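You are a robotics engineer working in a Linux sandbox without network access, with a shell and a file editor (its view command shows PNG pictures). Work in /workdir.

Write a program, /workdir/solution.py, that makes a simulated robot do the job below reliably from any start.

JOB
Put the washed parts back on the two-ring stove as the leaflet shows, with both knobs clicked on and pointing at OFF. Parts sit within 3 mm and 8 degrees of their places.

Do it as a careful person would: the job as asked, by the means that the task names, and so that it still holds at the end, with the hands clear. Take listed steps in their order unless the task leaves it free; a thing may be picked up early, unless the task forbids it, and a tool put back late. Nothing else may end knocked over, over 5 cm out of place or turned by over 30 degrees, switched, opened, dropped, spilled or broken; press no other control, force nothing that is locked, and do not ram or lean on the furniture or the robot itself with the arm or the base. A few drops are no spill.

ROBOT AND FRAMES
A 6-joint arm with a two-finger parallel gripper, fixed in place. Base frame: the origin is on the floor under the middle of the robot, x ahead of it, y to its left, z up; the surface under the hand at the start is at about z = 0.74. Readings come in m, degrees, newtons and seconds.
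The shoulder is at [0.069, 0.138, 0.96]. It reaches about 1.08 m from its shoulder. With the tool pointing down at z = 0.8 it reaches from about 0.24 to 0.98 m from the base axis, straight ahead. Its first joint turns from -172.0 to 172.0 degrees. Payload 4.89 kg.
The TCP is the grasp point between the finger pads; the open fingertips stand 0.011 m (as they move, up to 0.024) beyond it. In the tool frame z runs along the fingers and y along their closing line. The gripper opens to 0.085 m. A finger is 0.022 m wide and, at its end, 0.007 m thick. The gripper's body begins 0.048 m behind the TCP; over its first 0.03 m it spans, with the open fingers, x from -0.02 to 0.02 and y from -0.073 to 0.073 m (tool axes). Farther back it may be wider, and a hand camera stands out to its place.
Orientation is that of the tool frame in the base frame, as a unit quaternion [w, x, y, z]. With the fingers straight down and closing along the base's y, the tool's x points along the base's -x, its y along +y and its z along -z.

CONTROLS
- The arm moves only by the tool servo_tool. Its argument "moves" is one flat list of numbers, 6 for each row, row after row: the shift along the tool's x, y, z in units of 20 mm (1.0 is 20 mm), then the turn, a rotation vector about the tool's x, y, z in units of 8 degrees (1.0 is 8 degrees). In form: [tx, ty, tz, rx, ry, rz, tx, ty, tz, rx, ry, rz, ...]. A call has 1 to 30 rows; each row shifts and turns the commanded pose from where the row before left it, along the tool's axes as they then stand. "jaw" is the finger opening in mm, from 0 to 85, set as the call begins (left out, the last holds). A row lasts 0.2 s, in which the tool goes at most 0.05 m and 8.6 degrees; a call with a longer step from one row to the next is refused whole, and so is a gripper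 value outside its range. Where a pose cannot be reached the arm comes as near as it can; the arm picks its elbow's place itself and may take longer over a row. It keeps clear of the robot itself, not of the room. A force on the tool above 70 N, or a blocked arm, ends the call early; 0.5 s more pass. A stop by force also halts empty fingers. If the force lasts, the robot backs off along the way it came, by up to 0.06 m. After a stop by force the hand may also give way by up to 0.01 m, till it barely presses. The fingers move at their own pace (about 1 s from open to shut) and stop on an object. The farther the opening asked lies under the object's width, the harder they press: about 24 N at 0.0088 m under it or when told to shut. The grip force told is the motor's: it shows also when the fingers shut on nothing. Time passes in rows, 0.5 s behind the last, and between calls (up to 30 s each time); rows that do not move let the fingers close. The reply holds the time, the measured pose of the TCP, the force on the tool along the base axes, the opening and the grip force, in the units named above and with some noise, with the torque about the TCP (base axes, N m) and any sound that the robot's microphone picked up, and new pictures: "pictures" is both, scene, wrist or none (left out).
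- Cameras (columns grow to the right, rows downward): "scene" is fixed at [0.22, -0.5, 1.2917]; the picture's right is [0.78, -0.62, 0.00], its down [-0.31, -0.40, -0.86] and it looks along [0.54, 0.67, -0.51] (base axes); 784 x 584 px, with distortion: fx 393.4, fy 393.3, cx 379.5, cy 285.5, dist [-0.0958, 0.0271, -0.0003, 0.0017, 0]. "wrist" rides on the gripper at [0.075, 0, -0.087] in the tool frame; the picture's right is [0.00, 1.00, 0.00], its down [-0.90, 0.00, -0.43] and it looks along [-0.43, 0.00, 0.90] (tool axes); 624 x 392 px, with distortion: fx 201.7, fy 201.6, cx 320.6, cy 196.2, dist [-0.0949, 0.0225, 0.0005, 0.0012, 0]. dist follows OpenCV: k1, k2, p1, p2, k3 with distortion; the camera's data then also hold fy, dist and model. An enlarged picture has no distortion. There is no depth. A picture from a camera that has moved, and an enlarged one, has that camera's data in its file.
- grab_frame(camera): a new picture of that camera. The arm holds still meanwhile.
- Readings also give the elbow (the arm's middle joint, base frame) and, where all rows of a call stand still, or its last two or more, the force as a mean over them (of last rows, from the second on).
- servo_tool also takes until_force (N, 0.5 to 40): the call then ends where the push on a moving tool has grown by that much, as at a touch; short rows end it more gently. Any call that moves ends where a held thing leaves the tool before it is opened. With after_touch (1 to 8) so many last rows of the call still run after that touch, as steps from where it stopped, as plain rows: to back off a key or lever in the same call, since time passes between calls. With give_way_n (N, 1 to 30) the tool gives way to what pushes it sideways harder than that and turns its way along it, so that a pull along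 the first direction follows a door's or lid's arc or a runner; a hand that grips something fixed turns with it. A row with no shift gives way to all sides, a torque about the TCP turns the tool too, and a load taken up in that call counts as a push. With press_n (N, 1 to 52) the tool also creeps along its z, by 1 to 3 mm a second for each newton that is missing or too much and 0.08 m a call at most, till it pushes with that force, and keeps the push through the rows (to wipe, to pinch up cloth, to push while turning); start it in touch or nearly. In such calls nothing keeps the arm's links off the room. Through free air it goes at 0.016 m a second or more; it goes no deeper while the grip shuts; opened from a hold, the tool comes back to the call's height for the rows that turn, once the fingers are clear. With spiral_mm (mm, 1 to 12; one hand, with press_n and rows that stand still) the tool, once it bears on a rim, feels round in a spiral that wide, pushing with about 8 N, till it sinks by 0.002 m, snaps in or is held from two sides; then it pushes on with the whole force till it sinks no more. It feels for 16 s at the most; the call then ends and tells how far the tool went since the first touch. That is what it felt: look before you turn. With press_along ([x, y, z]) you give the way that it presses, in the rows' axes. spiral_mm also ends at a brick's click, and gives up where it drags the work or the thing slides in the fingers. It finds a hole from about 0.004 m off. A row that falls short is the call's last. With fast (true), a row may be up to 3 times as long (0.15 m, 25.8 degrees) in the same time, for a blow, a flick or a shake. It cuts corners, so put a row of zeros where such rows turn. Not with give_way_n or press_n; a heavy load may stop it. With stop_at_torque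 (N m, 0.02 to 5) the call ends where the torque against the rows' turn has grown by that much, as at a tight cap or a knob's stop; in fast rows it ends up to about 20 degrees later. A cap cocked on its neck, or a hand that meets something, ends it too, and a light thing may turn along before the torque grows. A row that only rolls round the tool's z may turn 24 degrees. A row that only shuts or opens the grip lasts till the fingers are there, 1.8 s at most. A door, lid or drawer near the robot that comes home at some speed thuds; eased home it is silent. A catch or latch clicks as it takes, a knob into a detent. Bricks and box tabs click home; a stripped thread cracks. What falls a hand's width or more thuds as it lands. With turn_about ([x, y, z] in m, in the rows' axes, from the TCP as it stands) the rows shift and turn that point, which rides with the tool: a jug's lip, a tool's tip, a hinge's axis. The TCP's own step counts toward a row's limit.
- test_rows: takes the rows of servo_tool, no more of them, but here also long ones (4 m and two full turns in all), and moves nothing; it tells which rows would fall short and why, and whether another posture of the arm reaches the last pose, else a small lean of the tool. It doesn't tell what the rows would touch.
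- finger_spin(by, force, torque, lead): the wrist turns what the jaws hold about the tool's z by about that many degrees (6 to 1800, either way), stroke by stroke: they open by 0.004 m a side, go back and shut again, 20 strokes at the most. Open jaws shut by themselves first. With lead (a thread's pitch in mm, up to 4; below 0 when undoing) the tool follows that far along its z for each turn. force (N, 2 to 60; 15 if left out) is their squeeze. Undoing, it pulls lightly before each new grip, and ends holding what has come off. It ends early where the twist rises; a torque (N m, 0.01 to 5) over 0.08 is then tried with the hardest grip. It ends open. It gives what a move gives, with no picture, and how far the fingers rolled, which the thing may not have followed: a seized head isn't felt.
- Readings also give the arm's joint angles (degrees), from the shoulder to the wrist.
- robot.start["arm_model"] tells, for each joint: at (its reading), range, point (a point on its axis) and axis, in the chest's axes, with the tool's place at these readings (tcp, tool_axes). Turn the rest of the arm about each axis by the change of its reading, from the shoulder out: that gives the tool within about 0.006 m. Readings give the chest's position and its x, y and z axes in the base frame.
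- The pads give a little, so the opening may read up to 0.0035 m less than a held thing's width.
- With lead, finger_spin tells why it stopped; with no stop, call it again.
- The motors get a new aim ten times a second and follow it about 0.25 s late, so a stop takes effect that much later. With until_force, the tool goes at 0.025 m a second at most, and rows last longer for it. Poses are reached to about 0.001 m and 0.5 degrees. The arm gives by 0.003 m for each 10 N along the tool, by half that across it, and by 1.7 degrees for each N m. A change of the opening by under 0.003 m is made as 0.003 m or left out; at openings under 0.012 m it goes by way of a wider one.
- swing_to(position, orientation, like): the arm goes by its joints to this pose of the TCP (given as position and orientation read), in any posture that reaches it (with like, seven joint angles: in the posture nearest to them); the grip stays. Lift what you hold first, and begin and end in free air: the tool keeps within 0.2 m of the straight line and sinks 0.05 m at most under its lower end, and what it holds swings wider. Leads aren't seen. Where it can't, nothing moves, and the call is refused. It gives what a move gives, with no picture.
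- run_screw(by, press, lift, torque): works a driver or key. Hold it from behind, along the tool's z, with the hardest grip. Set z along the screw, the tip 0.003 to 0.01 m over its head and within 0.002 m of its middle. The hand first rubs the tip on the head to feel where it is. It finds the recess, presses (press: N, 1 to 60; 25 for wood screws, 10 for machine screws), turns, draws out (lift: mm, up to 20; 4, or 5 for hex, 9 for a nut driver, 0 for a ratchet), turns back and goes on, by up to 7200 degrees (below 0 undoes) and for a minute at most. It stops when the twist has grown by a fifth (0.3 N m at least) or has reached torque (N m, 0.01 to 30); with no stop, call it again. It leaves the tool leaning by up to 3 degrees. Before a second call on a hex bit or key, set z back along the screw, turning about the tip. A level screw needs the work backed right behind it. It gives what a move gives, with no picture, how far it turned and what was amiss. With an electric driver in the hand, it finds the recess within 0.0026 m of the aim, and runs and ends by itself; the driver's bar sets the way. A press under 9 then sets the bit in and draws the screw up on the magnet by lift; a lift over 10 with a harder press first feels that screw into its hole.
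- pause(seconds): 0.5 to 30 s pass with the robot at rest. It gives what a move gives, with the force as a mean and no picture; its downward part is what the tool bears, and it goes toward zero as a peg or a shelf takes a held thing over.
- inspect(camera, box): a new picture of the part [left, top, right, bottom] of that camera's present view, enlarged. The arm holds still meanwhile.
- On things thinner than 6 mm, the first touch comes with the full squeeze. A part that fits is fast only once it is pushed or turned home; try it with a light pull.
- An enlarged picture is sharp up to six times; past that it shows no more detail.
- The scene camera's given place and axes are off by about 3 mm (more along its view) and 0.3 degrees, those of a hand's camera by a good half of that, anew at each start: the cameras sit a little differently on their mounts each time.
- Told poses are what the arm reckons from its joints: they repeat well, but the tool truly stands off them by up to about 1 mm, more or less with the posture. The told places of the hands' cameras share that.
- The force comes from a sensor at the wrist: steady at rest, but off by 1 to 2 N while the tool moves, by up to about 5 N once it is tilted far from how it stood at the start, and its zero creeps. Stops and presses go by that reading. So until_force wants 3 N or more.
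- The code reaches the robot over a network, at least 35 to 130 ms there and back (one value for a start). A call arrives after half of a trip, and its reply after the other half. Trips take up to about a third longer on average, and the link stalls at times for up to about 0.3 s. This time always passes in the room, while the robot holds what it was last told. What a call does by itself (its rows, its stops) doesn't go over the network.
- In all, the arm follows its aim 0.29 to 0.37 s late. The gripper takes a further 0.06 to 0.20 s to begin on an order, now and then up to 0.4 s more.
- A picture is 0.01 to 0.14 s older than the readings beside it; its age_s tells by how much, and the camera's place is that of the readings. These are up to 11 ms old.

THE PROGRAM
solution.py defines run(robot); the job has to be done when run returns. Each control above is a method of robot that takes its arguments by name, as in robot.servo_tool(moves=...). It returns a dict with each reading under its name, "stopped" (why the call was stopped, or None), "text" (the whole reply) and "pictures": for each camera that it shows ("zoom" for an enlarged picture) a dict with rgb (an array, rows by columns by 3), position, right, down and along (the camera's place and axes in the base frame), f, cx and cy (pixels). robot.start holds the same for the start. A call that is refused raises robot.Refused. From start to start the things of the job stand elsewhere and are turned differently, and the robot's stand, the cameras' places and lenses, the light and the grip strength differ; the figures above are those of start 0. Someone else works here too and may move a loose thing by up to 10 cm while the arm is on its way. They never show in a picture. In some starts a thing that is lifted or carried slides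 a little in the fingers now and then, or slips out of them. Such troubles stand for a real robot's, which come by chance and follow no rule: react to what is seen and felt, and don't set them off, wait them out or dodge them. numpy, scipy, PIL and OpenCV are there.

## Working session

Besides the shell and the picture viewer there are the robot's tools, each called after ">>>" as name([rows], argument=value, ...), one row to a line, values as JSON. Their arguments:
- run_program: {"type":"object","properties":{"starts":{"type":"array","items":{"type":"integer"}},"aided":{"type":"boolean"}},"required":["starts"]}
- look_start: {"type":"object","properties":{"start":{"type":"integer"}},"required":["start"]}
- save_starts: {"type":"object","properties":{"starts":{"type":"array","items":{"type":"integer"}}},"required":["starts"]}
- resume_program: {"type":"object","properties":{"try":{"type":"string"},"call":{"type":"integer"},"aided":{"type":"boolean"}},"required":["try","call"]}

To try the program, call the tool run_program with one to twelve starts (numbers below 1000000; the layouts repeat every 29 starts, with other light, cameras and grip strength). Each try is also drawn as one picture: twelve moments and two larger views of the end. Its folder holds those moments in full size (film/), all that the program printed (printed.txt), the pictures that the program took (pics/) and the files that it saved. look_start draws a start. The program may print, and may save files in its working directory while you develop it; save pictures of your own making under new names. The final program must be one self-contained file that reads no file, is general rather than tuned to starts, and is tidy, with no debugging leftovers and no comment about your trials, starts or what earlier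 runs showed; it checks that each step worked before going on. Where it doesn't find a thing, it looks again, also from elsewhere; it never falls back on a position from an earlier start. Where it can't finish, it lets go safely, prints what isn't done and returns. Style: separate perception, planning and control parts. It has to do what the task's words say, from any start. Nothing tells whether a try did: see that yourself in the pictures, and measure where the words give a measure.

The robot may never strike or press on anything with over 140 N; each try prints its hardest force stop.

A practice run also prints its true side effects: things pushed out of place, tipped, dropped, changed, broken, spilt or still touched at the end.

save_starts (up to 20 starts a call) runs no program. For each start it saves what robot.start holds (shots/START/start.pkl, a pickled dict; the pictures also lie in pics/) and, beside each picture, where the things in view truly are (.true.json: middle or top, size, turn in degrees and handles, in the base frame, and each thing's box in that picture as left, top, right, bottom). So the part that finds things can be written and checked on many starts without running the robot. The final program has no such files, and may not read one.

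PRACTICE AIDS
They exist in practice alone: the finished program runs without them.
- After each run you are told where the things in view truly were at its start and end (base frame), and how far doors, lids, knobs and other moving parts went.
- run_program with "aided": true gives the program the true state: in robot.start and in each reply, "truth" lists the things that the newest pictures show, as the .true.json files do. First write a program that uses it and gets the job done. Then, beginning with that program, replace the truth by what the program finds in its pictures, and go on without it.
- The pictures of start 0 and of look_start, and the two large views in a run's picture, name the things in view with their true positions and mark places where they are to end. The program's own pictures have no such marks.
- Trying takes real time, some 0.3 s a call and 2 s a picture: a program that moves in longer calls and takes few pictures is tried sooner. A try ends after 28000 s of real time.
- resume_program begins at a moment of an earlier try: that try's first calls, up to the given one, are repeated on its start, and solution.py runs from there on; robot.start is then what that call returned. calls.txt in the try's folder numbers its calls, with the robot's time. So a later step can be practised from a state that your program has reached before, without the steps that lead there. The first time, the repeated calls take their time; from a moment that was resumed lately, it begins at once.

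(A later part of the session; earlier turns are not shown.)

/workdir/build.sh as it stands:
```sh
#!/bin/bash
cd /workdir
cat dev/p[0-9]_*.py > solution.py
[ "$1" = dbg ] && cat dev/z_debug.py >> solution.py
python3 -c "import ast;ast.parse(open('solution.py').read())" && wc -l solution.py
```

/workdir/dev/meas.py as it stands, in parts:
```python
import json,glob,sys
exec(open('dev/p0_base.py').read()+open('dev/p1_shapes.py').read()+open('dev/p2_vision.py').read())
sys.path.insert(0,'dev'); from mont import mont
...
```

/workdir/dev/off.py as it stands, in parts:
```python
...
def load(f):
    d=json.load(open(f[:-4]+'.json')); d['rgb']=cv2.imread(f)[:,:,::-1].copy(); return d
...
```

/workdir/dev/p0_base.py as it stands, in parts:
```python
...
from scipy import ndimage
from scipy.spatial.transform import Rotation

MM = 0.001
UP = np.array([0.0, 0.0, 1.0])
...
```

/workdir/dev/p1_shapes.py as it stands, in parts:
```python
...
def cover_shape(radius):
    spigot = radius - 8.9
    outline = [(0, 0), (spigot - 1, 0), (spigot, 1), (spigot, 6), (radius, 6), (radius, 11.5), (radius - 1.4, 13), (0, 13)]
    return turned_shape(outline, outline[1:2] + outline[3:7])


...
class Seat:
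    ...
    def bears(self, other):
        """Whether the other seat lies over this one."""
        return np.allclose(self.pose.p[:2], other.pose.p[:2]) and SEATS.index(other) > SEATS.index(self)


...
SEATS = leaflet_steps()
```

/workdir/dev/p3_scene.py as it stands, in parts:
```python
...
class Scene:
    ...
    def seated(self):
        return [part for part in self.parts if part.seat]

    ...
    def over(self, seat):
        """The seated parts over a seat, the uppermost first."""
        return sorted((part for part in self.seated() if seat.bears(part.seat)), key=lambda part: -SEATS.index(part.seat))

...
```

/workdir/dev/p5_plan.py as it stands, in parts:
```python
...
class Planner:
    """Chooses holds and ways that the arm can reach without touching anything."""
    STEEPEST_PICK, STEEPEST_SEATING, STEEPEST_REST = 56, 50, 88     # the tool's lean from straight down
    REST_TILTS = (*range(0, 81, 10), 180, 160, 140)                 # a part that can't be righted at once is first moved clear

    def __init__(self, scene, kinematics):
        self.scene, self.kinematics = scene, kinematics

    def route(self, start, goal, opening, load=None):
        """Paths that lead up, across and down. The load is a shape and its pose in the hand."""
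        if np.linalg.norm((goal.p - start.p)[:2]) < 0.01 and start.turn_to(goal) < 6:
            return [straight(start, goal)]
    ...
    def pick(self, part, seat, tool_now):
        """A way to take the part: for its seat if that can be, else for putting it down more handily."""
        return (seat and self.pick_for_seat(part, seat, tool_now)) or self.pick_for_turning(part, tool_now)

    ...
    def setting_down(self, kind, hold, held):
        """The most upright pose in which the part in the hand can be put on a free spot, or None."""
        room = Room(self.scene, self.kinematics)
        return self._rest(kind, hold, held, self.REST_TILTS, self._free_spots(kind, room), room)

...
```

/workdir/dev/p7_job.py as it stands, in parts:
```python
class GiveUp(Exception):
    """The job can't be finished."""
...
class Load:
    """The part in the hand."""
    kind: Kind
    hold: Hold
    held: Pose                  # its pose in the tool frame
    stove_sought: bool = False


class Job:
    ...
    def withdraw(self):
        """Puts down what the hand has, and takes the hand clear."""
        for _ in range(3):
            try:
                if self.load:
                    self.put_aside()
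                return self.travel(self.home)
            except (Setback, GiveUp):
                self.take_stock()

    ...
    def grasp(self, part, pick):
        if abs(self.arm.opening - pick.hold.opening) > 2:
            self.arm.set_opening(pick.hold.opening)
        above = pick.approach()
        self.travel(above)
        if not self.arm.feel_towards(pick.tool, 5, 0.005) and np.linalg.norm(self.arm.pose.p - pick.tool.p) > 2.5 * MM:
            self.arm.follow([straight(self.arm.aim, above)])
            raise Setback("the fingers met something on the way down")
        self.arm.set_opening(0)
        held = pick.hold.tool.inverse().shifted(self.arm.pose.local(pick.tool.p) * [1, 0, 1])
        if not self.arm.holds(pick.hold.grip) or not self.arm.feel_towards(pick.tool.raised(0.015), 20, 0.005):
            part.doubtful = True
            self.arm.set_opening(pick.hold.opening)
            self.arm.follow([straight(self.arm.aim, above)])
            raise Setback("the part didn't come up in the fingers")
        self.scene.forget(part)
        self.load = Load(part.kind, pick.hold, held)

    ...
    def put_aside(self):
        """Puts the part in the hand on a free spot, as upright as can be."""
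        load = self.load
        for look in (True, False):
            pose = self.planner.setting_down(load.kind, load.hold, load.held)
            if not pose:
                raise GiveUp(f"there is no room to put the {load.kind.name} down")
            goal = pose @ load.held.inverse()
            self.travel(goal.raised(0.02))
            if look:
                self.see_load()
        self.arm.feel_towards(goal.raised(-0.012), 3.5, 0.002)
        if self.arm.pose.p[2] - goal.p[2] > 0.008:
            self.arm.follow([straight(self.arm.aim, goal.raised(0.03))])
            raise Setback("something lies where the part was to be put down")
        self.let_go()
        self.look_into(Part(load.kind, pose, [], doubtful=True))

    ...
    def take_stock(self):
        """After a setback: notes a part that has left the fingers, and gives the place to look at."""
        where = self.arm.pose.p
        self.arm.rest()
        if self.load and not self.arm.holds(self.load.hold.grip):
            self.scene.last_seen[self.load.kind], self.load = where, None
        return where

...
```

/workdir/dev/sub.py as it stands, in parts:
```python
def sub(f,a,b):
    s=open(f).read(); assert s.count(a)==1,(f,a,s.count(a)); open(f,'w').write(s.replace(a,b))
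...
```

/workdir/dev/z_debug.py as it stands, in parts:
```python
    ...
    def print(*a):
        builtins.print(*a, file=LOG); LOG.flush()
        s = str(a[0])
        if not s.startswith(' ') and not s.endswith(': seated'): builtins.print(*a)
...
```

```bash
cd /workdir && python3 - <<'E'
exec(open('dev/sub.py').read())
def prepend(f, text):
    s=open(f).read()
    open(f,'w').write(text+s)
def header(title):
    return "\n\n# " + "=" * 118 + "\n# " + title + "\n# " + "=" * 118 + "\n"
def head(f,title):
    s=open(f).read().lstrip('\n')
    gap = "\n\n" if s.startswith(('class','def','@')) else "\n"
    open(f,'w').write(header(title)+gap+s)
prepend('dev/p0_base.py','''"""Puts the washed parts back on the two-ring stove, in the leaflet's order.

Perception fits edge models of the stove and its parts to pictures of the wrist camera. Planning chooses holds and
ways that keep the hand clear of everything known. Control moves the arm and feels each part home. The job ties them
together: it checks every step, and after a setback it looks again and goes on from what it sees.
"""
''')
sub('dev/p0_base.py','from scipy.spatial.transform import Rotation\n\nMM','from scipy.spatial.transform import Rotation\n'+header('Geometry')+'\nMM')
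head('dev/p1_shapes.py','Models of the stove, its parts and the hand')
head('dev/p2_vision.py','Perception: edges in pictures, and fitting shapes to them')
head('dev/p3_scene.py','Perception: finding the parts and keeping track of them')
head('dev/p4_kin.py','Planning: reach, holds and ways')
head('dev/p6_arm.py','Control: the arm and its camera')
head('dev/p7_job.py','The job')
sub('dev/p1_shapes.py','''    outline = [(0, 0), (spigot - 1, 0), (spigot, 1), (spigot, 6), (radius, 6), (radius, 11.5), (radius - 1.4, 13), (0, 13)]''',
'''    outline = [(0, 0), (spigot - 1, 0), (spigot, 1), (spigot, 6), (radius, 6), (radius, 11.5), (radius - 1.4, 13),
               (0, 13)]''')
sub('dev/p3_scene.py','''        return sorted((part for part in self.seated() if seat.bears(part.seat)), key=lambda part: -SEATS.index(part.seat))''',
'''        parts = [part for part in self.seated() if seat.bears(part.seat)]
        return sorted(parts, key=lambda part: -SEATS.index(part.seat))''')
sub('dev/p5_plan.py','''    REST_TILTS = (*range(0, 81, 10), 180, 160, 140)                 # a part that can't be righted at once is first moved clear''',
'''    REST_TILTS = (*range(0, 81, 10), 180, 160, 140)                 # of a part that is put aside, the best first''')
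sub('dev/p7_job.py','''    held: Pose                  # its pose in the tool frame
''','''    held: Pose                  # its pose in the tool frame
    taken_at: Pose              # the tool's pose when it was picked up
''')
sub('dev/p7_job.py','Load(part.kind, pick.hold, held)','Load(part.kind, pick.hold, held, pick.tool)')
sub('dev/p7_job.py','''        """Puts the part in the hand on a free spot, as upright as can be."""''','''        """Puts the part in the hand on a free spot, as upright as can be, or else back where it came from."""''')
sub('dev/p7_job.py','''            pose = self.planner.setting_down(load.kind, load.hold, load.held)
            if not pose:
                raise GiveUp(f"there is no room to put the {load.kind.name} down")
''','''            pose = self.planner.setting_down(load.kind, load.hold, load.held) or load.taken_at @ load.held
''')
sub('dev/p7_job.py','''            except (Setback, GiveUp):
                self.take_stock()''','''            except (Setback, self.arm.robot.Refused):
                self.take_stock()''')
s=open('dev/p5_plan.py').read()
open('dev/p5_plan.py','w').write("\n\n"+s.lstrip('\n'))
s=open('dev/p4_kin.py').read()
open('dev/p4_kin.py','w').write(s.rstrip('\n')+"\n")
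E
./build.sh dbg; awk 'length>120{print FILENAME": "FNR": "length}' dev/p[0-9]_*.py; grep -n -B3 -A6 '^# ====' solution.py | head -150; grep -n "Load(" dev/z_*.py dev/t_*.py
```

```text
2076 solution.py
16-from scipy.spatial.transform import Rotation
17-
18-
19:# ======================================================================================================================
20-# Geometry
21:# ======================================================================================================================
22-
23-MM = 0.001
24-UP = np.array([0.0, 0.0, 1.0])
25-TOOL_DOWN = np.diag([-1.0, 1.0, -1.0])
26-
27-
--
110-
111-
112-
113:# ======================================================================================================================
114-# Models of the stove, its parts and the hand
115:# ======================================================================================================================
116-
117-
118-class Turned:
119-    """A solid of revolution about an upright axis, from its (radius, height) outline in mm."""
120-    CELL = 0.25
121-
--
409-SEATS = leaflet_steps()
410-
411-
412:# ======================================================================================================================
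413-# Perception: edges in pictures, and fitting shapes to them
414:# ======================================================================================================================
415-
416-
417-class View:
418-    """One picture with its camera, and the sharp edges found in it."""
419-
420-    def __init__(self, picture, correction=None):
--
688-    return best
689-
690-
691:# ======================================================================================================================
692-# Perception: finding the parts and keeping track of them
693:# ======================================================================================================================
694-
695-
696-class Relief:
697-    """The height of everything known, on a grid of 1 mm in the stove's frame."""
698-    LOW, HIGH = np.array([-0.45, -0.75]), np.array([0.5, 0.75])
699-
--
1113-        return evidence.merit * (1.1 if pose.tilt < 6 else 1.0), evidence, Part(kind, pose, views)
1114-
1115-
1116:# ======================================================================================================================
1117-# Planning: reach, holds and ways
1118:# ======================================================================================================================
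1119-
1120-HOUSING = np.vstack([circle(58 * np.sin(a), -58 * np.cos(a), count=int(22 * np.sin(a)) + 1)[0]
1121-                     for a in np.radians([0, 20, 40, 65, 90])])
1122-
1123-
1124-class Kinematics:
--
1477-    return pose
1478-
1479-
1480:# ======================================================================================================================
1481-# Control: the arm and its camera
1482:# ======================================================================================================================
1483-
1484-
1485-class Setback(Exception):
1486-    """A step didn't work; the job goes on after a fresh look."""
1487-
1488-
--
1599-        return view
1600-
1601-
1602:# ======================================================================================================================
1603-# The job
1604:# ======================================================================================================================
1605-
1606-
1607-class GiveUp(Exception):
1608-    """The job can't be finished."""
1609-
1610-
```

```bash
cd /workdir && python3 - <<'E'
import glob
for f in sorted(glob.glob('dev/p[0-9]_*.py')):
    s=open(f).read()
    open(f,'w').write(s.rstrip('\n')+"\n")
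E
./build.sh dbg; python3 - <<'E'
import re
s=open('/workdir/solution.py').read()
print(len(re.findall(r'\n\n\n\n',s)))
E
```

```text
2075 solution.py
0
```

>>> run_program(starts=[230,249], aided=true)

```text
start 230: the program ran to its end; ended at 520 s after 326 calls; force stops 0; side effects: none; picture: runs/020_start230/film.png
truly, at the start (base frame, m): two-ring stove middle [0.825, 0.28, 0.786], turned -90.0 degrees; drip pan middle [0.68, 0.56, 0.758], turned -90.0 degrees; large burner middle [0.792, 0.732, 0.756], turned 60.0 degrees; large flame ring middle [0.608, 0.704, 0.755], turned -10.0 degrees; large burner cover middle [0.655, 0.445, 0.758], turned -90.0 degrees; pan support middle [0.847, 0.583, 0.781], turned -111.0 degrees; drip pan middle [0.68, 0.0, 0.758], turned -90.0 degrees; small burner middle [0.674, -0.112, 0.768], turned 102.0 degrees; small flame ring middle [0.731, -0.188, 0.746], turned 20.0 degrees; small burner cover middle [0.627, 0.103, 0.758], turned -19.0 degrees; pan support middle [0.888, -0.09, 0.781], turned -78.0 degrees; coffee pot trivet middle [0.655, 0.28, 0.759], turned -90.0 degrees; gas knob middle [0.655, 0.365, 0.763], turned -115.0 degrees; gas knob middle [0.655, 0.195, 0.763], turned -65.0 degrees; stove parts board middle [0.78, 0.28, 0.75], turned -90.0 degrees
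truly, at the end (base frame, m): two-ring stove middle [0.825, 0.28, 0.786], turned -90.0 degrees; drip pan middle [0.853, 0.368, 0.813], turned -105.0 degrees; large burner middle [0.853, 0.368, 0.824], turned 45.0 degrees; large flame ring middle [0.853, 0.368, 0.84], turned -33.0 degrees; large burner cover middle [0.853, 0.368, 0.847], turned -105.0 degrees; pan support middle [0.854, 0.368, 0.836], turned -90.0 degrees; drip pan middle [0.853, 0.192, 0.813], turned -75.0 degrees; small burner middle [0.853, 0.192, 0.824], turned 132.0 degrees; small flame ring middle [0.853, 0.192, 0.84], turned 53.0 degrees; small burner cover middle [0.852, 0.192, 0.847], turned -4.0 degrees; pan support middle [0.853, 0.192, 0.836], turned -90.0 degrees; coffee pot trivet middle [0.853, 0.192, 0.867], turned -75.0 degrees; gas knob middle [0.745, 0.368, 0.821], turned -90.0 degrees; gas knob middle [0.745, 0.192, 0.821], turned -90.0 degrees; stove parts board middle [0.78, 0.28, 0.75], turned -90.0 degrees
truly, parts that move: churn crank turns from 0 (shut) to 360 (open) degrees: 0 at the start, 0 to 0 on the way, 0 at the end; churn paddle turns from 0 (shut) to 360 (open) degrees: 0 at the start, 0 to 0 on the way, 0 at the end
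All parts are back on the stove.

start 249: the program ran to its end; ended at 603 s after 377 calls; force stops 0; side effects: none; picture: runs/020_start249/film.png
truly, at the start (base frame, m): two-ring stove middle [0.775, 0.23, 0.786], turned -90.0 degrees; drip pan middle [0.63, 0.51, 0.758], turned -90.0 degrees; large burner middle [0.622, 0.703, 0.756], turned -92.0 degrees; large flame ring middle [0.605, 0.63, 0.758], turned -90.0 degrees; large burner cover middle [0.605, 0.395, 0.758], turned -90.0 degrees; pan support middle [0.805, 0.525, 0.781], turned -101.0 degrees; drip pan middle [0.614, -0.072, 0.758], turned 110.0 degrees; small burner middle [0.749, -0.272, 0.756], turned -21.0 degrees; small flame ring middle [0.642, -0.217, 0.756], turned 7.0 degrees; small burner cover middle [0.605, 0.065, 0.758], turned -90.0 degrees; pan support middle [0.881, -0.068, 0.781], turned 57.0 degrees; coffee pot trivet middle [0.568, 0.235, 0.759], turned -60.0 degrees; gas knob middle [0.605, 0.315, 0.763], turned -115.0 degrees; gas knob middle [0.618, 0.157, 0.763], turned 81.0 degrees
truly, at the end (base frame, m): two-ring stove middle [0.775, 0.23, 0.786], turned -90.0 degrees; drip pan middle [0.803, 0.318, 0.813], turned -105.0 degrees; large burner middle [0.803, 0.318, 0.824], turned -124.0 degrees; large flame ring middle [0.802, 0.318, 0.84], turned -120.0 degrees; large burner cover middle [0.803, 0.318, 0.847], turned -105.0 degrees; pan support middle [0.804, 0.318, 0.836], turned -90.0 degrees; drip pan middle [0.803, 0.142, 0.813], turned 128.0 degrees; small burner middle [0.802, 0.142, 0.824], turned -96.0 degrees; small flame ring middle [0.802, 0.142, 0.84], turned 47.0 degrees; small burner cover middle [0.802, 0.142, 0.847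], turned -75.0 degrees; pan support middle [0.802, 0.142, 0.836], turned 90.0 degrees; coffee pot trivet middle [0.802, 0.142, 0.867], turned -105.0 degrees; gas knob middle [0.695, 0.318, 0.821], turned -90.0 degrees; gas knob middle [0.695, 0.142, 0.821], turned -90.0 degrees
truly, parts that move: churn crank turns from 0 (shut) to 360 (open) degrees: 0 at the start, 0 to 0 on the way, 0 at the end; churn paddle turns from 0 (shut) to 360 (open) degrees: 0 at the start, 0 to 0 on the way, 0 at the end
right small flame ring: the part didn't come up in the fingers
All parts are back on the stove.
```

```bash
cd /workdir && ls runs | tail -4 && grep -n -B8 -A12 "didn't come up" runs/020_start249/log.txt | cut -c1-220
```

```text
019_start204
019_start212
020_start230
020_start249
133-  seen pic37 left large flame ring ('large flame ring [802.1, 319.0, 840.4] t0 n1 s0.75 f0.98 m256 TRUE-EST [-0.1, -1.0, -0.4] t0 y-120.0', [0.4, 0.4])
134-left large flame ring: seated
135-  pick small flame ring l-5 d3.5 a0 g9 w44 st23 yaw-91 1.1s
136-    . 368s {'jaw': 62.0}  [] [803.7, 317.5, 934.3] [0.2, -0.1, -0.7] w 0.0625
137-  review pic38 small flame ring [642.0, -216.8, 755.2] t27 n3 s0.86 f0.99 m257 TRUE-EST [-0.0, -0.2, 0.8] t27 y7.0 moved 1.0/1.0
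138-  pick small flame ring l-5 d3.5 a0 g9 w44 st22 yaw-91 0.5s
139-    . 383s {'jaw': 0.0}  [] [641.9, -223.2, 772.4] [-0.7, -1.1, 0.3] w 0.0
140-    . 385s {'jaw': 62.0}  [] [641.9, -223.3, 772.4] [-0.9, -1.6, 0.3] w 0.0625
141:right small flame ring: the part didn't come up in the fingers
142-  review pic39 LOST small flame ring s0.05 f0.05 m-35
143-  discover pic39 th=False 0.2s missing [] suspects [] 
144-      + small flame ring [590.1, -279.6, 746.0] t0 n1 s0.78 f1.00 m164 TRUE-EST [0.9, -0.4, -0.0] t0 y2.0
145-  stove_in [-0.3, -0.0, -0.5] s0.79 L3.93
146-  stove_in [-0.3, -0.1, -0.4] s0.79 L3.66
147-  seen pic40 left large flame ring ('large flame ring [802.0, 318.7, 839.4] t1 n1 s0.91 f0.99 m307 TRUE-EST [-0.0, -0.7, 0.6] t0 y-120.0', [0.5, 0.5])
148-  stove_in [0.4, 0.4, -0.3] s0.81 L3.84
149-  stove_in [0.4, 0.4, -0.3] s0.81 L3.52
150-  seen pic41 right small burner ('small burner [802.1, 142.6, 823.3] t0 n1 s0.78 f1.00 m215 TRUE-EST [-0.1, -0.6, 0.7] t0 y-96.0', [0.4, 0.2])
151-  pick small flame ring l0 d4.5 a0 g9 w44 st0 yaw-44 0.7s
152-  review pic42 small flame ring [590.5, -279.8, 746.0] t0 n2 s0.83 f0.99 m251 TRUE-EST [0.5, -0.2, -0.0] t0 y2.0 moved 0.5/0.0
153-  pick small flame ring l0 d4.5 a0 g9 w44 st0 yaw-41 0.8s
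```

View /workdir/runs/020_start249/film.png

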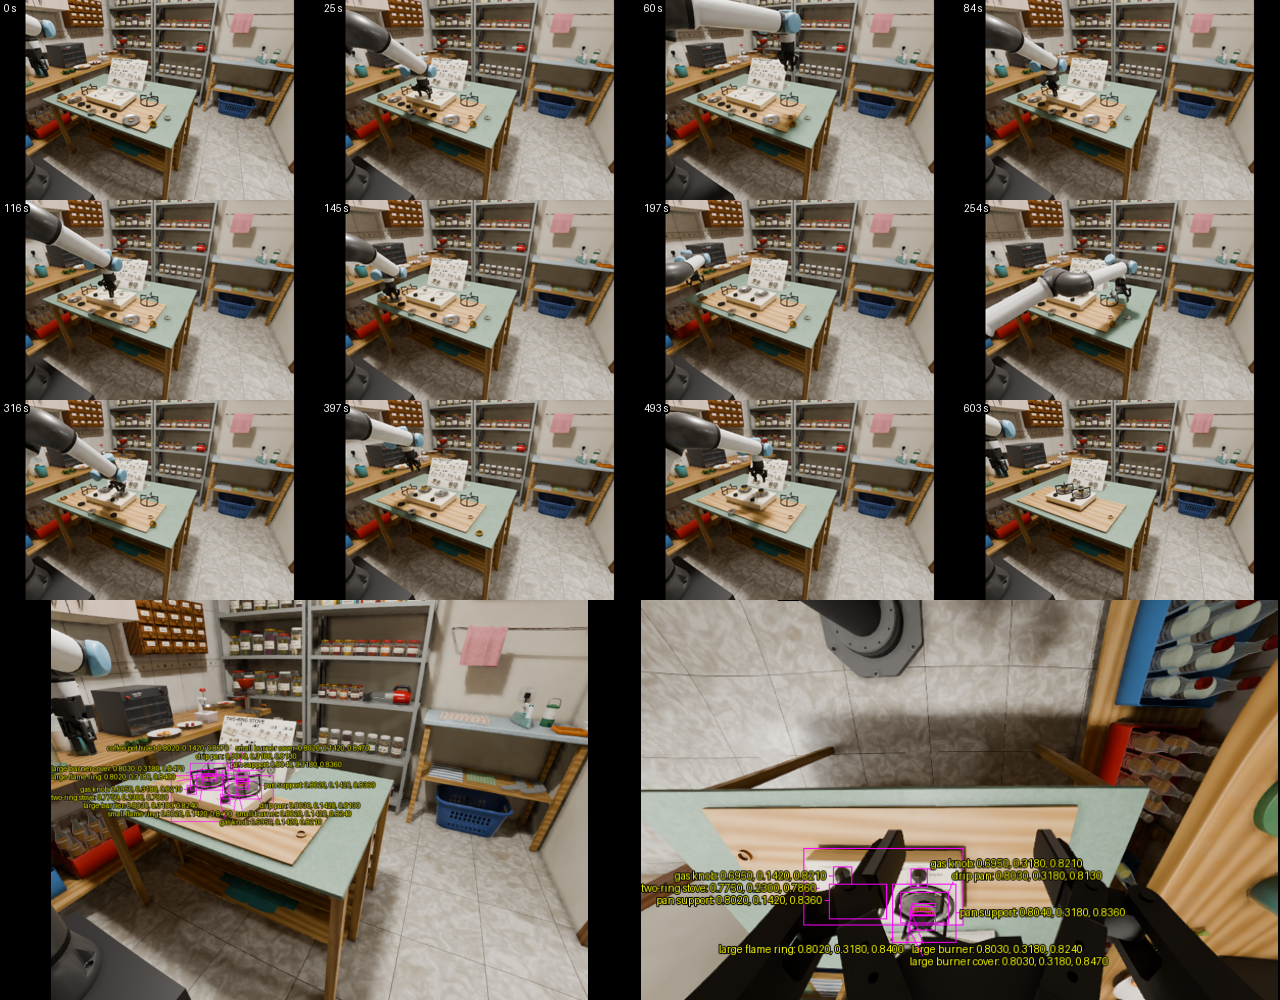

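```bash
cd /workdir && ./build.sh && grep -n -i -E "truth|debug|open\(|_debug|start [0-9]" solution.py; tail -15 solution.py; md5sum solution.py; cp solution.py dev/final_v1.py
```

```text
2000 solution.py
        if self.planner:
            load = self.load and (self.load.kind.shape, self.load.held)
            self.arm.follow(self.planner.route(self.arm.aim, goal, self.arm.opening, load))
        else:
            self.arm.follow([self.kinematics.path(self.arm.aim, goal)])


def run(robot):
    job = Job(robot)
    try:
        job.do()
    except (GiveUp, Setback, robot.Refused) as reason:
        print(f"Stopping: {reason}.")
    job.withdraw()
    print(f"Not done: {', '.join(job.undone())}." if job.undone() else "All parts are back on the stove.")
48a70d039f3e5c3139de5f7452b7e319  solution.py
```

>>> run_program(starts=[300,301,302,303,304,305,306,307,308,309])

```text
start 300: the program ran to its end; ended at 506 s after 324 calls; force stops 0; side effects: none; picture: runs/021_start300/film.png
truly, at the start (base frame, m): two-ring stove middle [0.725, 0.18, 0.786], turned -90.0 degrees; drip pan middle [0.58, 0.46, 0.758], turned -90.0 degrees; large burner middle [0.626, 0.633, 0.756], turned 85.0 degrees; large flame ring middle [0.552, 0.592, 0.758], turned 96.0 degrees; large burner cover middle [0.555, 0.345, 0.758], turned -90.0 degrees; pan support middle [0.755, 0.475, 0.781], turned -101.0 degrees; drip pan middle [0.58, -0.1, 0.758], turned -90.0 degrees; small burner middle [0.681, -0.285, 0.758], turned -158.0 degrees; small flame ring middle [0.555, -0.22, 0.758], turned -90.0 degrees; small burner cover middle [0.555, 0.015, 0.758], turned -90.0 degrees; pan support middle [0.825, -0.128, 0.781], turned -13.0 degrees; coffee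 pot trivet middle [0.555, 0.18, 0.759], turned -90.0 degrees; gas knob middle [0.555, 0.265, 0.763], turned -115.0 degrees; gas knob middle [0.52, 0.083, 0.763], turned -136.0 degrees; stove parts board middle [0.68, 0.18, 0.75], turned -90.0 degrees
truly, at the end (base frame, m): two-ring stove middle [0.725, 0.18, 0.786], turned -90.0 degrees; drip pan middle [0.754, 0.268, 0.813], turned -105.0 degrees; large burner middle [0.753, 0.268, 0.824], turned 55.0 degrees; large flame ring middle [0.753, 0.267, 0.84], turned 66.0 degrees; large burner cover middle [0.753, 0.268, 0.847], turned -106.0 degrees; pan support middle [0.754, 0.268, 0.836], turned -90.0 degrees; drip pan middle [0.753, 0.092, 0.813], turned -75.0 degrees; small burner middle [0.753, 0.093, 0.824], turned -65.0 degrees; small flame ring middle [0.753, 0.092, 0.84], turned -60.0 degrees; small burner cover middle [0.753, 0.092, 0.847], turned -75.0 degrees; pan support middle [0.753, 0.092, 0.836], turned 0.0 degrees; coffee pot trivet middle [0.752, 0.092, 0.867], turned -105.0 degrees; gas knob middle [0.645, 0.268, 0.821], turned -90.0 degrees; gas knob middle [0.645, 0.092, 0.821], turned -90.0 degrees; stove parts board middle [0.68, 0.18, 0.75], turned -90.0 degrees
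truly, parts that move: churn crank turns from 0 (shut) to 360 (open) degrees: 0 at the start, 0 to 0 on the way, 0 at the end
left knob: seated
right knob: seated
left drip pan: seated
right drip pan: seated
left large burner: seated
right small burner: seated
left large flame ring: seated
right small flame ring: seated
left large cover: seated
right small cover: seated
left pan support: seated
right pan support: seated
right trivet: seated
All parts are back on the stove.

start 301: the program ran to its end; ended at 604 s after 375 calls; force stops 0; side effects: none; picture: runs/021_start301/film.png
truly, at the start (base frame, m): two-ring stove middle [0.775, 0.28, 0.786], turned -90.0 degrees; drip pan middle [0.63, 0.56, 0.758], turned -90.0 degrees; large burner middle [0.792, 0.746, 0.759], turned 158.0 degrees; large flame ring middle [0.608, 0.723, 0.758], turned 78.0 degrees; large burner cover middle [0.605, 0.445, 0.758], turned -90.0 degrees; pan support middle [0.805, 0.575, 0.781], turned -101.0 degrees; drip pan middle [0.612, -0.006, 0.758], turned -15.0 degrees; small burner middle [0.7, -0.155, 0.768], turned 6.0 degrees; small flame ring middle [0.608, -0.17, 0.755], turned 159.0 degrees; small burner cover middle [0.605, 0.115, 0.758], turned -90.0 degrees; pan support middle [0.85, -0.039, 0.781], turned -16.0 degrees; coffee pot trivet middle [0.605, 0.28, 0.759], turned -90.0 degrees; gas knob middle [0.616, 0.365, 0.763], turned -175.0 degrees; gas knob middle [0.605, 0.195, 0.763], turned -65.0 degrees
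truly, at the end (base frame, m): two-ring stove middle [0.775, 0.28, 0.786], turned -90.0 degrees; drip pan middle [0.803, 0.368, 0.813], turned -105.0 degrees; large burner middle [0.803, 0.369, 0.824], turned 37.0 degrees; large flame ring middle [0.803, 0.368, 0.84], turned -51.0 degrees; large burner cover middle [0.803, 0.368, 0.847], turned -92.0 degrees; pan support middle [0.803, 0.369, 0.836], turned -90.0 degrees; drip pan middle [0.802, 0.192, 0.813], turned 0.0 degrees; small burner middle [0.803, 0.192, 0.824], turned 37.0 degrees; small flame ring middle [0.803, 0.192, 0.84], turned -151.0 degrees; small burner cover middle [0.802, 0.192, 0.847], turned -75.0 degrees; pan support middle [0.803, 0.192, 0.836], turned 0.0 degrees; coffee pot trivet middle [0.803, 0.192, 0.867], turned -104.0 degrees; gas knob middle [0.695, 0.368, 0.821], turned -90.0 degrees; gas knob middle [0.695, 0.192, 0.821], turned -90.0 degrees
truly, parts that move: churn crank turns from 0 (shut) to 360 (open) degrees: 0 at the start, 0 to 0 on the way, 0 at the end
left knob: seated
right knob: seated
left drip pan: seated
right drip pan: seated
left large burner: the arm fell short of its aim
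left large burner: the arm fell short of its aim
left large burner: seated
right small burner: seated
left large flame ring: seated
right small flame ring: seated
left large cover: seated
right small cover: seated
left pan support: seated
right pan support: seated
right trivet: seated
All parts are back on the stove.

start 302: the program ran to its end; ended at 526 s after 327 calls; force stops 0; side effects: none; picture: runs/021_start302/film.png
truly, at the start (base frame, m): two-ring stove middle [0.775, 0.28, 0.786], turned -90.0 degrees; drip pan middle [0.656, 0.569, 0.758], turned 1.0 degrees; large burner middle [0.7, 0.68, 0.768], turned -90.0 degrees; large flame ring middle [0.608, 0.699, 0.758], turned -102.0 degrees; large burner cover middle [0.605, 0.445, 0.758], turned -90.0 degrees; pan support middle [0.828, 0.619, 0.781], turned -171.0 degrees; drip pan middle [0.607, -0.007, 0.758], turned 24.0 degrees; small burner middle [0.741, -0.153, 0.768], turned -115.0 degrees; small flame ring middle [0.653, -0.178, 0.753], turned 126.0 degrees; small burner cover middle [0.605, 0.115, 0.758], turned -90.0 degrees; pan support middle [0.847, -0.023, 0.781], turned 100.0 degrees; coffee pot trivet middle [0.605, 0.28, 0.759], turned -90.0 degrees; gas knob middle [0.605, 0.365, 0.763], turned -115.0 degrees; gas knob middle [0.574, 0.201, 0.763], turned -63.0 degrees
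truly, at the end (base frame, m): two-ring stove middle [0.775, 0.28, 0.786], turned -90.0 degrees; drip pan middle [0.803, 0.368, 0.813], turned -14.0 degrees; large burner middle [0.802, 0.368, 0.824], turned -102.0 degrees; large flame ring middle [0.803, 0.368, 0.84], turned -133.0 degrees; large burner cover middle [0.802, 0.368, 0.847], turned -92.0 degrees; pan support middle [0.803, 0.368, 0.836], turned -180.0 degrees; drip pan middle [0.803, 0.192, 0.813], turned 39.0 degrees; small burner middle [0.804, 0.191, 0.824], turned -78.0 degrees; small flame ring middle [0.804, 0.191, 0.84], turned 179.0 degrees; small burner cover middle [0.805, 0.192, 0.847], turned -74.0 degrees; pan support middle [0.803, 0.192, 0.836], turned 90.0 degrees; coffee pot trivet middle [0.803, 0.193, 0.867], turned -76.0 degrees; gas knob middle [0.695, 0.368, 0.821], turned -90.0 degrees; gas knob middle [0.695, 0.192, 0.821], turned -90.0 degrees
left knob: seated
right knob: seated
left drip pan: seated
right drip pan: seated
left large burner: seated
right small burner: seated
left large flame ring: seated
right small flame ring: seated
left large cover: seated
right small cover: seated
left pan support: seated
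right pan support: seated
right trivet: seated
All parts are back on the stove.

start 303: the program ran to its end; ended at 516 s after 329 calls; force stops 0; side effects: none; picture: runs/021_start303/film.png
truly, at the start (base frame, m): two-ring stove middle [0.825, 0.18, 0.786], turned -90.0 degrees; drip pan middle [0.639, 0.466, 0.758], turned 77.0 degrees; large burner middle [0.846, 0.614, 0.768], turned 146.0 degrees; large flame ring middle [0.611, 0.602, 0.756], turned 94.0 degrees; large burner cover middle [0.655, 0.345, 0.758], turned -90.0 degrees; pan support middle [0.855, 0.475, 0.781], turned -101.0 degrees; drip pan middle [0.643, -0.089, 0.758], turned -98.0 degrees; small burner middle [0.726, -0.285, 0.756], turned 80.0 degrees; small flame ring middle [0.655, -0.22, 0.758], turned -90.0 degrees; small burner cover middle [0.655, 0.015, 0.758], turned -90.0 degrees; pan support middle [0.913, -0.177, 0.781], turned -112.0 degrees; coffee pot trivet middle [0.655, 0.18, 0.759], turned -90.0 degrees; gas knob middle [0.655, 0.265, 0.763], turned -115.0 degrees; gas knob middle [0.66, 0.071, 0.763], turned 97.0 degrees
truly, at the end (base frame, m): two-ring stove middle [0.825, 0.18, 0.786], turned -90.0 degrees; drip pan middle [0.853, 0.267, 0.813], turned 63.0 degrees; large burner middle [0.852, 0.268, 0.824], turned 129.0 degrees; large flame ring middle [0.853, 0.267, 0.84], turned 58.0 degrees; large burner cover middle [0.853, 0.267, 0.847], turned -91.0 degrees; pan support middle [0.853, 0.268, 0.836], turned -90.0 degrees; drip pan middle [0.853, 0.092, 0.813], turned -83.0 degrees; small burner middle [0.853, 0.092, 0.824], turned 107.0 degrees; small flame ring middle [0.853, 0.092, 0.84], turned -60.0 degrees; small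 burner cover middle [0.853, 0.092, 0.847], turned -70.0 degrees; pan support middle [0.853, 0.093, 0.836], turned -90.0 degrees; coffee pot trivet middle [0.853, 0.093, 0.867], turned -26.0 degrees; gas knob middle [0.745, 0.268, 0.821], turned -90.0 degrees; gas knob middle [0.745, 0.092, 0.821], turned -90.0 degrees
left knob: seated
right knob: seated
left drip pan: seated
right drip pan: seated
left large burner: seated
right small burner: seated
left large flame ring: seated
right small flame ring: seated
left large cover: seated
right small cover: seated
left pan support: seated
right pan support: seated
right trivet: seated
All parts are back on the stove.

start 304: the program ran to its end; ended at 496 s after 319 calls; force stops 0; side effects: none; picture: runs/021_start304/film.png
truly, at the start (base frame, m): two-ring stove middle [0.775, 0.23, 0.786], turned -90.0 degrees; drip pan middle [0.616, 0.512, 0.758], turned -3.0 degrees; large burner middle [0.785, 0.688, 0.756], turned 173.0 degrees; large flame ring middle [0.612, 0.654, 0.758], turned 53.0 degrees; large burner cover middle [0.605, 0.395, 0.758], turned -90.0 degrees; pan support middle [0.824, 0.525, 0.781], turned -159.0 degrees; drip pan middle [0.63, -0.05, 0.758], turned -90.0 degrees; small burner middle [0.758, -0.25, 0.756], turned -103.0 degrees; small flame ring middle [0.598, -0.247, 0.746], turned -66.0 degrees; small burner cover middle [0.618, 0.053, 0.758], turned -98.0 degrees; pan support middle [0.796, -0.123, 0.781], turned -2.0 degrees; coffee pot trivet middle [0.605, 0.23, 0.759], turned -90.0 degrees; gas knob middle [0.605, 0.315, 0.763], turned -115.0 degrees; gas knob middle [0.571, 0.142, 0.763], turned -165.0 degrees
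truly, at the end (base frame, m): two-ring stove middle [0.775, 0.23, 0.786], turned -90.0 degrees; drip pan middle [0.803, 0.318, 0.813], turned -18.0 degrees; large burner middle [0.803, 0.318, 0.824], turned 143.0 degrees; large flame ring middle [0.803, 0.318, 0.84], turned 23.0 degrees; large burner cover middle [0.802, 0.318, 0.847], turned -105.0 degrees; pan support middle [0.802, 0.318, 0.836], turned -180.0 degrees; drip pan middle [0.803, 0.142, 0.813], turned -75.0 degrees; small burner middle [0.803, 0.142, 0.824], turned -73.0 degrees; small flame ring middle [0.803, 0.142, 0.84], turned -21.0 degrees; small burner cover middle [0.803, 0.142, 0.847], turned -82.0 degrees; pan support middle [0.803, 0.142, 0.836], turned 0.0 degrees; coffee pot trivet middle [0.803, 0.142, 0.867], turned -75.0 degrees; gas knob middle [0.695, 0.318, 0.821], turned -90.0 degrees; gas knob middle [0.695, 0.142, 0.821], turned -90.0 degrees
truly, parts that move: churn crank turns from 0 (shut) to 360 (open) degrees: 0 at the start, 0 to 0 on the way, 0 at the end; churn paddle turns from 0 (shut) to 360 (open) degrees: 0 at the start, 0 to 0 on the way, 0 at the end
left knob: seated
right knob: seated
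left drip pan: seated
right drip pan: seated
left large burner: seated
right small burner: seated
left large flame ring: seated
right small flame ring: seated
left large cover: seated
right small cover: seated
left pan support: seated
right pan support: seated
right trivet: seated
All parts are back on the stove.

start 305: the program ran to its end; ended at 546 s after 348 calls; force stops 0; side effects: none; picture: runs/021_start305/film.png
truly, at the start (base frame, m): two-ring stove middle [0.775, 0.233, 0.786], turned -90.0 degrees; drip pan middle [0.628, 0.513, 0.758], turned -90.0 degrees; large burner middle [0.778, 0.668, 0.768], turned -26.0 degrees; large flame ring middle [0.594, 0.669, 0.758], turned -161.0 degrees; large burner cover middle [0.604, 0.397, 0.758], turned -90.0 degrees; pan support middle [0.803, 0.528, 0.781], turned -101.0 degrees; drip pan middle [0.631, -0.047, 0.758], turned -90.0 degrees; small burner middle [0.706, -0.22, 0.756], turned 3.0 degrees; small flame ring middle [0.642, -0.174, 0.758], turned -14.0 degrees; small burner cover middle [0.58, 0.08, 0.758], turned -25.0 degrees; pan support middle [0.79, -0.084, 0.781], turned 8.0 degrees; coffee pot trivet middle [0.561, 0.247, 0.759], turned 5.0 degrees; gas knob middle [0.576, 0.317, 0.763], turned -87.0 degrees; gas knob middle [0.614, 0.161, 0.763], turned 145.0 degrees
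truly, at the end (base frame, m): two-ring stove middle [0.774, 0.233, 0.786], turned -90.0 degrees; drip pan middle [0.803, 0.321, 0.813], turned -104.0 degrees; large burner middle [0.802, 0.321, 0.824], turned -56.0 degrees; large flame ring middle [0.801, 0.321, 0.84], turned 169.0 degrees; large burner cover middle [0.802, 0.321, 0.847], turned -104.0 degrees; pan support middle [0.803, 0.322, 0.836], turned -90.0 degrees; drip pan middle [0.803, 0.145, 0.813], turned -79.0 degrees; small burner middle [0.803, 0.145, 0.824], turned 32.0 degrees; small flame ring middle [0.803, 0.145, 0.84], turned 17.0 degrees; small burner cover middle [0.803, 0.145, 0.847], turned -10.0 degrees; pan support middle [0.803, 0.145, 0.836], turned 0.0 degrees; coffee pot trivet middle [0.803, 0.145, 0.867], turned 21.0 degrees; gas knob middle [0.694, 0.321, 0.821], turned -90.0 degrees; gas knob middle [0.695, 0.145, 0.821], turned -90.0 degrees
truly, parts that move: churn crank turns from 0 (shut) to 360 (open) degrees: 0 at the start, 0 to 0 on the way, 0 at the end; churn paddle turns from 0 (shut) to 360 (open) degrees: 0 at the start, 0 to 0 on the way, 0 at the end
left knob: seated
right knob: the part didn't come up in the fingers
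right knob: seated
left drip pan: seated
right drip pan: seated
left large burner: seated
right small burner: seated
left large flame ring: seated
right small flame ring: seated
left large cover: seated
right small cover: seated
left pan support: seated
right pan support: seated
right trivet: seated
All parts are back on the stove.

start 306: the program ran to its end; ended at 529 s after 325 calls; force stops 0; side effects: none; picture: runs/021_start306/film.png
truly, at the start (base frame, m): two-ring stove middle [0.775, 0.08, 0.786], turned -90.0 degrees; drip pan middle [0.63, 0.36, 0.758], turned -90.0 degrees; large burner middle [0.729, 0.54, 0.756], turned -177.0 degrees; large flame ring middle [0.619, 0.476, 0.758], turned -99.0 degrees; large burner cover middle [0.582, 0.246, 0.758], turned 165.0 degrees; pan support middle [0.805, 0.375, 0.781], turned -101.0 degrees; drip pan middle [0.591, -0.207, 0.758], turned -150.0 degrees; small burner middle [0.737, -0.355, 0.768], turned -8.0 degrees; small flame ring middle [0.616, -0.402, 0.746], turned -94.0 degrees; small burner cover middle [0.605, -0.085, 0.758], turned -90.0 degrees; pan support middle [0.805, -0.215, 0.781], turned -79.0 degrees; coffee pot trivet middle [0.605, 0.08, 0.759], turned -90.0 degrees; gas knob middle [0.569, 0.171, 0.763], turned 168.0 degrees; gas knob middle [0.569, -0.027, 0.763], turned 63.0 degrees; stove parts board middle [0.73, 0.08, 0.75], turned -90.0 degrees
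truly, at the end (base frame, m): two-ring stove middle [0.775, 0.08, 0.786], turned -90.0 degrees; drip pan middle [0.804, 0.168, 0.813], turned -105.0 degrees; large burner middle [0.804, 0.168, 0.824], turned 153.0 degrees; large flame ring middle [0.803, 0.168, 0.84], turned -129.0 degrees; large burner cover middle [0.804, 0.167, 0.847], turned 166.0 degrees; pan support middle [0.803, 0.167, 0.836], turned -90.0 degrees; drip pan middle [0.803, -0.008, 0.813], turned -117.0 degrees; small burner middle [0.804, -0.008, 0.824], turned 22.0 degrees; small flame ring middle [0.803, -0.008, 0.84], turned -48.0 degrees; small burner cover middle [0.803, -0.009, 0.847], turned -74.0 degrees; pan support middle [0.804, -0.008, 0.836], turned -90.0 degrees; coffee pot trivet middle [0.803, -0.008, 0.867], turned -75.0 degrees; gas knob middle [0.695, 0.168, 0.821], turned -90.0 degrees; gas knob middle [0.695, -0.008, 0.821], turned -90.0 degrees; stove parts board middle [0.73, 0.08, 0.75], turned -90.0 degrees
truly, parts that move: churn crank turns from 0 (shut) to 360 (open) degrees: 0 at the start, 0 to 0 on the way, 0 at the end; churn paddle turns from 0 (shut) to 360 (open) degrees: 0 at the start, 0 to 0 on the way, 0 at the end
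left knob: seated
right knob: seated
left drip pan: seated
right drip pan: seated
left large burner: seated
right small burner: seated
left large flame ring: seated
right small flame ring: seated
left large cover: seated
right small cover: seated
left pan support: seated
right pan support: seated
right trivet: seated
All parts are back on the stove.

start 307: the program ran to its end; ended at 580 s after 354 calls; force stops 0; side effects: none; picture: runs/021_start307/film.png
truly, at the start (base frame, m): two-ring stove middle [0.775, 0.23, 0.786], turned -90.0 degrees; drip pan middle [0.63, 0.51, 0.758], turned -90.0 degrees; large burner middle [0.622, 0.703, 0.756], turned -92.0 degrees; large flame ring middle [0.605, 0.63, 0.758], turned -90.0 degrees; large burner cover middle [0.605, 0.395, 0.758], turned -90.0 degrees; pan support middle [0.805, 0.525, 0.781], turned -101.0 degrees; drip pan middle [0.614, -0.072, 0.758], turned 110.0 degrees; small burner middle [0.749, -0.272, 0.756], turned -21.0 degrees; small flame ring middle [0.642, -0.217, 0.756], turned 7.0 degrees; small burner cover middle [0.605, 0.065, 0.758], turned -90.0 degrees; pan support middle [0.881, -0.068, 0.781], turned 57.0 degrees; coffee pot trivet middle [0.568, 0.235, 0.759], turned -60.0 degrees; gas knob middle [0.605, 0.315, 0.763], turned -115.0 degrees; gas knob middle [0.618, 0.157, 0.763], turned 81.0 degrees
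truly, at the end (base frame, m): two-ring stove middle [0.775, 0.23, 0.786], turned -90.0 degrees; drip pan middle [0.803, 0.318, 0.813], turned -105.0 degrees; large burner middle [0.803, 0.318, 0.824], turned -122.0 degrees; large flame ring middle [0.803, 0.318, 0.84], turned -120.0 degrees; large burner cover middle [0.803, 0.318, 0.847], turned -94.0 degrees; pan support middle [0.803, 0.318, 0.836], turned -90.0 degrees; drip pan middle [0.803, 0.142, 0.813], turned 125.0 degrees; small burner middle [0.803, 0.142, 0.824], turned -126.0 degrees; small flame ring middle [0.804, 0.142, 0.84], turned -5.0 degrees; small burner cover middle [0.803, 0.142, 0.847], turned -76.0 degrees; pan support middle [0.803, 0.142, 0.836], turned 90.0 degrees; coffee pot trivet middle [0.803, 0.142, 0.867], turned -106.0 degrees; gas knob middle [0.695, 0.318, 0.821], turned -90.0 degrees; gas knob middle [0.695, 0.142, 0.821], turned -91.0 degrees
truly, parts that move: churn crank turns from 0 (shut) to 360 (open) degrees: 0 at the start, 0 to 0 on the way, 0 at the end; churn paddle turns from 0 (shut) to 360 (open) degrees: 0 at the start, 0 to 0 on the way, 0 at the end
left knob: seated
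right knob: seated
left drip pan: seated
right drip pan: seated
left large burner: seated
right small burner: seated
left large flame ring: seated
right small flame ring: seated
left large cover: seated
right small cover: seated
left pan support: seated
right pan support: seated
right trivet: seated
All parts are back on the stove.

start 308: the program ran to its end; ended at 552 s after 372 calls; force stops 0; side effects: none; picture: runs/021_start308/film.png
truly, at the start (base frame, m): two-ring stove middle [0.825, 0.28, 0.786], turned -90.0 degrees; drip pan middle [0.68, 0.56, 0.758], turned -90.0 degrees; large burner middle [0.753, 0.734, 0.756], turned -177.0 degrees; large flame ring middle [0.612, 0.703, 0.756], turned 9.0 degrees; large burner cover middle [0.655, 0.445, 0.758], turned -90.0 degrees; pan support middle [0.855, 0.575, 0.781], turned -101.0 degrees; drip pan middle [0.68, 0.0, 0.758], turned -90.0 degrees; small burner middle [0.652, -0.2, 0.756], turned 64.0 degrees; small flame ring middle [0.703, -0.113, 0.758], turned 70.0 degrees; small burner cover middle [0.655, 0.115, 0.758], turned -90.0 degrees; pan support middle [0.87, -0.141, 0.781], turned -153.0 degrees; coffee pot trivet middle [0.622, 0.266, 0.759], turned 81.0 degrees; gas knob middle [0.652, 0.339, 0.763], turned -85.0 degrees; gas knob middle [0.655, 0.195, 0.763], turned -65.0 degrees
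truly, at the end (base frame, m): two-ring stove middle [0.825, 0.28, 0.786], turned -90.0 degrees; drip pan middle [0.854, 0.368, 0.813], turned -105.0 degrees; large burner middle [0.853, 0.367, 0.824], turned 153.0 degrees; large flame ring middle [0.853, 0.368, 0.84], turned -21.0 degrees; large burner cover middle [0.852, 0.368, 0.847], turned -105.0 degrees; pan support middle [0.853, 0.367, 0.836], turned -90.0 degrees; drip pan middle [0.853, 0.192, 0.813], turned -75.0 degrees; small burner middle [0.852, 0.192, 0.824], turned 95.0 degrees; small flame ring middle [0.852, 0.191, 0.84], turned 106.0 degrees; small burner cover middle [0.852, 0.191, 0.847], turned -85.0 degrees; pan support middle [0.853, 0.192, 0.836], turned -90.0 degrees; coffee pot trivet middle [0.852, 0.192, 0.867], turned 44.0 degrees; gas knob middle [0.745, 0.368, 0.821], turned -90.0 degrees; gas knob middle [0.745, 0.192, 0.821], turned -90.0 degrees
truly, parts that move: churn crank turns from 0 (shut) to 360 (open) degrees: 0 at the start, 0 to 0 on the way, 0 at the end
left knob: seated
right knob: seated
left drip pan: seated
right drip pan: seated
left large burner: seated
right small burner: seated
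left large flame ring: seated
right small flame ring: seated
left large cover: seated
right small cover: a move was stopped (stopped in row 5: the held thing left the tool; the commanded pose is now the measured one)
right small cover: seated
left pan support: the part didn't come up in the fingers
left pan support: seated
right pan support: seated
right trivet: seated
All parts are back on the stove.

start 309: the program ran to its end; ended at 524 s after 345 calls; force stops 0; side effects: none; picture: runs/021_start309/film.png
truly, at the start (base frame, m): two-ring stove middle [0.775, 0.08, 0.786], turned -90.0 degrees; drip pan middle [0.63, 0.36, 0.758], turned -90.0 degrees; large burner middle [0.701, 0.532, 0.756], turned 75.0 degrees; large flame ring middle [0.605, 0.48, 0.758], turned -90.0 degrees; large burner cover middle [0.605, 0.245, 0.758], turned -90.0 degrees; pan support middle [0.805, 0.375, 0.781], turned -101.0 degrees; drip pan middle [0.63, -0.2, 0.758], turned -90.0 degrees; small burner middle [0.7, -0.32, 0.768], turned -90.0 degrees; small flame ring middle [0.637, -0.345, 0.758], turned -6.0 degrees; small burner cover middle [0.57, -0.081, 0.758], turned -2.0 degrees; pan support middle [0.851, -0.306, 0.781], turned 12.0 degrees; coffee pot trivet middle [0.57, 0.09, 0.759], turned 82.0 degrees; gas knob middle [0.605, 0.165, 0.763], turned -115.0 degrees; gas knob middle [0.605, -0.005, 0.763], turned -65.0 degrees; churn crank middle [0.48, 0.725, 1.026], turned to 0.0 degrees (shut 0.0, open 360.0)
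truly, at the end (base frame, m): two-ring stove middle [0.775, 0.08, 0.786], turned -90.0 degrees; drip pan middle [0.803, 0.168, 0.813], turned -105.0 degrees; large burner middle [0.803, 0.168, 0.824], turned 45.0 degrees; large flame ring middle [0.803, 0.167, 0.84], turned -113.0 degrees; large burner cover middle [0.803, 0.167, 0.847], turned -105.0 degrees; pan support middle [0.804, 0.167, 0.836], turned -90.0 degrees; drip pan middle [0.802, -0.008, 0.813], turned -75.0 degrees; small burner middle [0.802, -0.008, 0.824], turned -56.0 degrees; small flame ring middle [0.803, -0.009, 0.84], turned 25.0 degrees; small burner cover middle [0.802, -0.008, 0.847], turned 13.0 degrees; pan support middle [0.803, -0.008, 0.836], turned 0.0 degrees; coffee pot trivet middle [0.803, -0.008, 0.867], turned 111.0 degrees; gas knob middle [0.695, 0.168, 0.821], turned -90.0 degrees; gas knob middle [0.695, -0.008, 0.821], turned -90.0 degrees; churn crank middle [0.48, 0.725, 1.026], turned to 0.0 degrees (shut 0.0, open 360.0)
truly, parts that move: churn crank turns from 0 (shut) to 360 (open) degrees: 0 at the start, 0 to 0 on the way, 0 at the end; churn paddle turns from 0 (shut) to 360 (open) degrees: 0 at the start, 0 to 0 on the way, 0 at the end
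left knob: seated
right knob: seated
left drip pan: seated
right drip pan: seated
left large burner: seated
right small burner: seated
left large flame ring: a move was stopped (stopped in row 4: the held thing left the tool; the commanded pose is now the measured one)
left large flame ring: seated
right small flame ring: seated
left large cover: seated
right small cover: seated
left pan support: seated
right pan support: seated
right trivet: seated
All parts are back on the stove.
```

```bash
cd /workdir && ls runs/021_start301 && head -5 runs/021_start301/calls.txt | cut -c1-300 && ls runs/021_start301/pics | head -5; grep -c . runs/021_start301/calls.txt; grep -i -l "click\|snap" runs/021_start30*/* 2>/dev/null | head
```

```text
calls.txt
film
film.png
pics
printed.txt
solution.py
1 2.5 s servo_tool
2 3.5 s servo_tool
3 3.5 s grab_frame
4 7.0 s servo_tool
5 7.9 s servo_tool
000_scene.json
000_scene.png
000_wrist.json
000_wrist.png
003_wrist.json
375
runs/021_start300/solution.py
runs/021_start301/solution.py
runs/021_start302/solution.py
runs/021_start303/solution.py
runs/021_start304/solution.py
runs/021_start305/solution.py
runs/021_start306/solution.py
runs/021_start307/solution.py
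runs/021_start308/solution.py
runs/021_start309/solution.py
```

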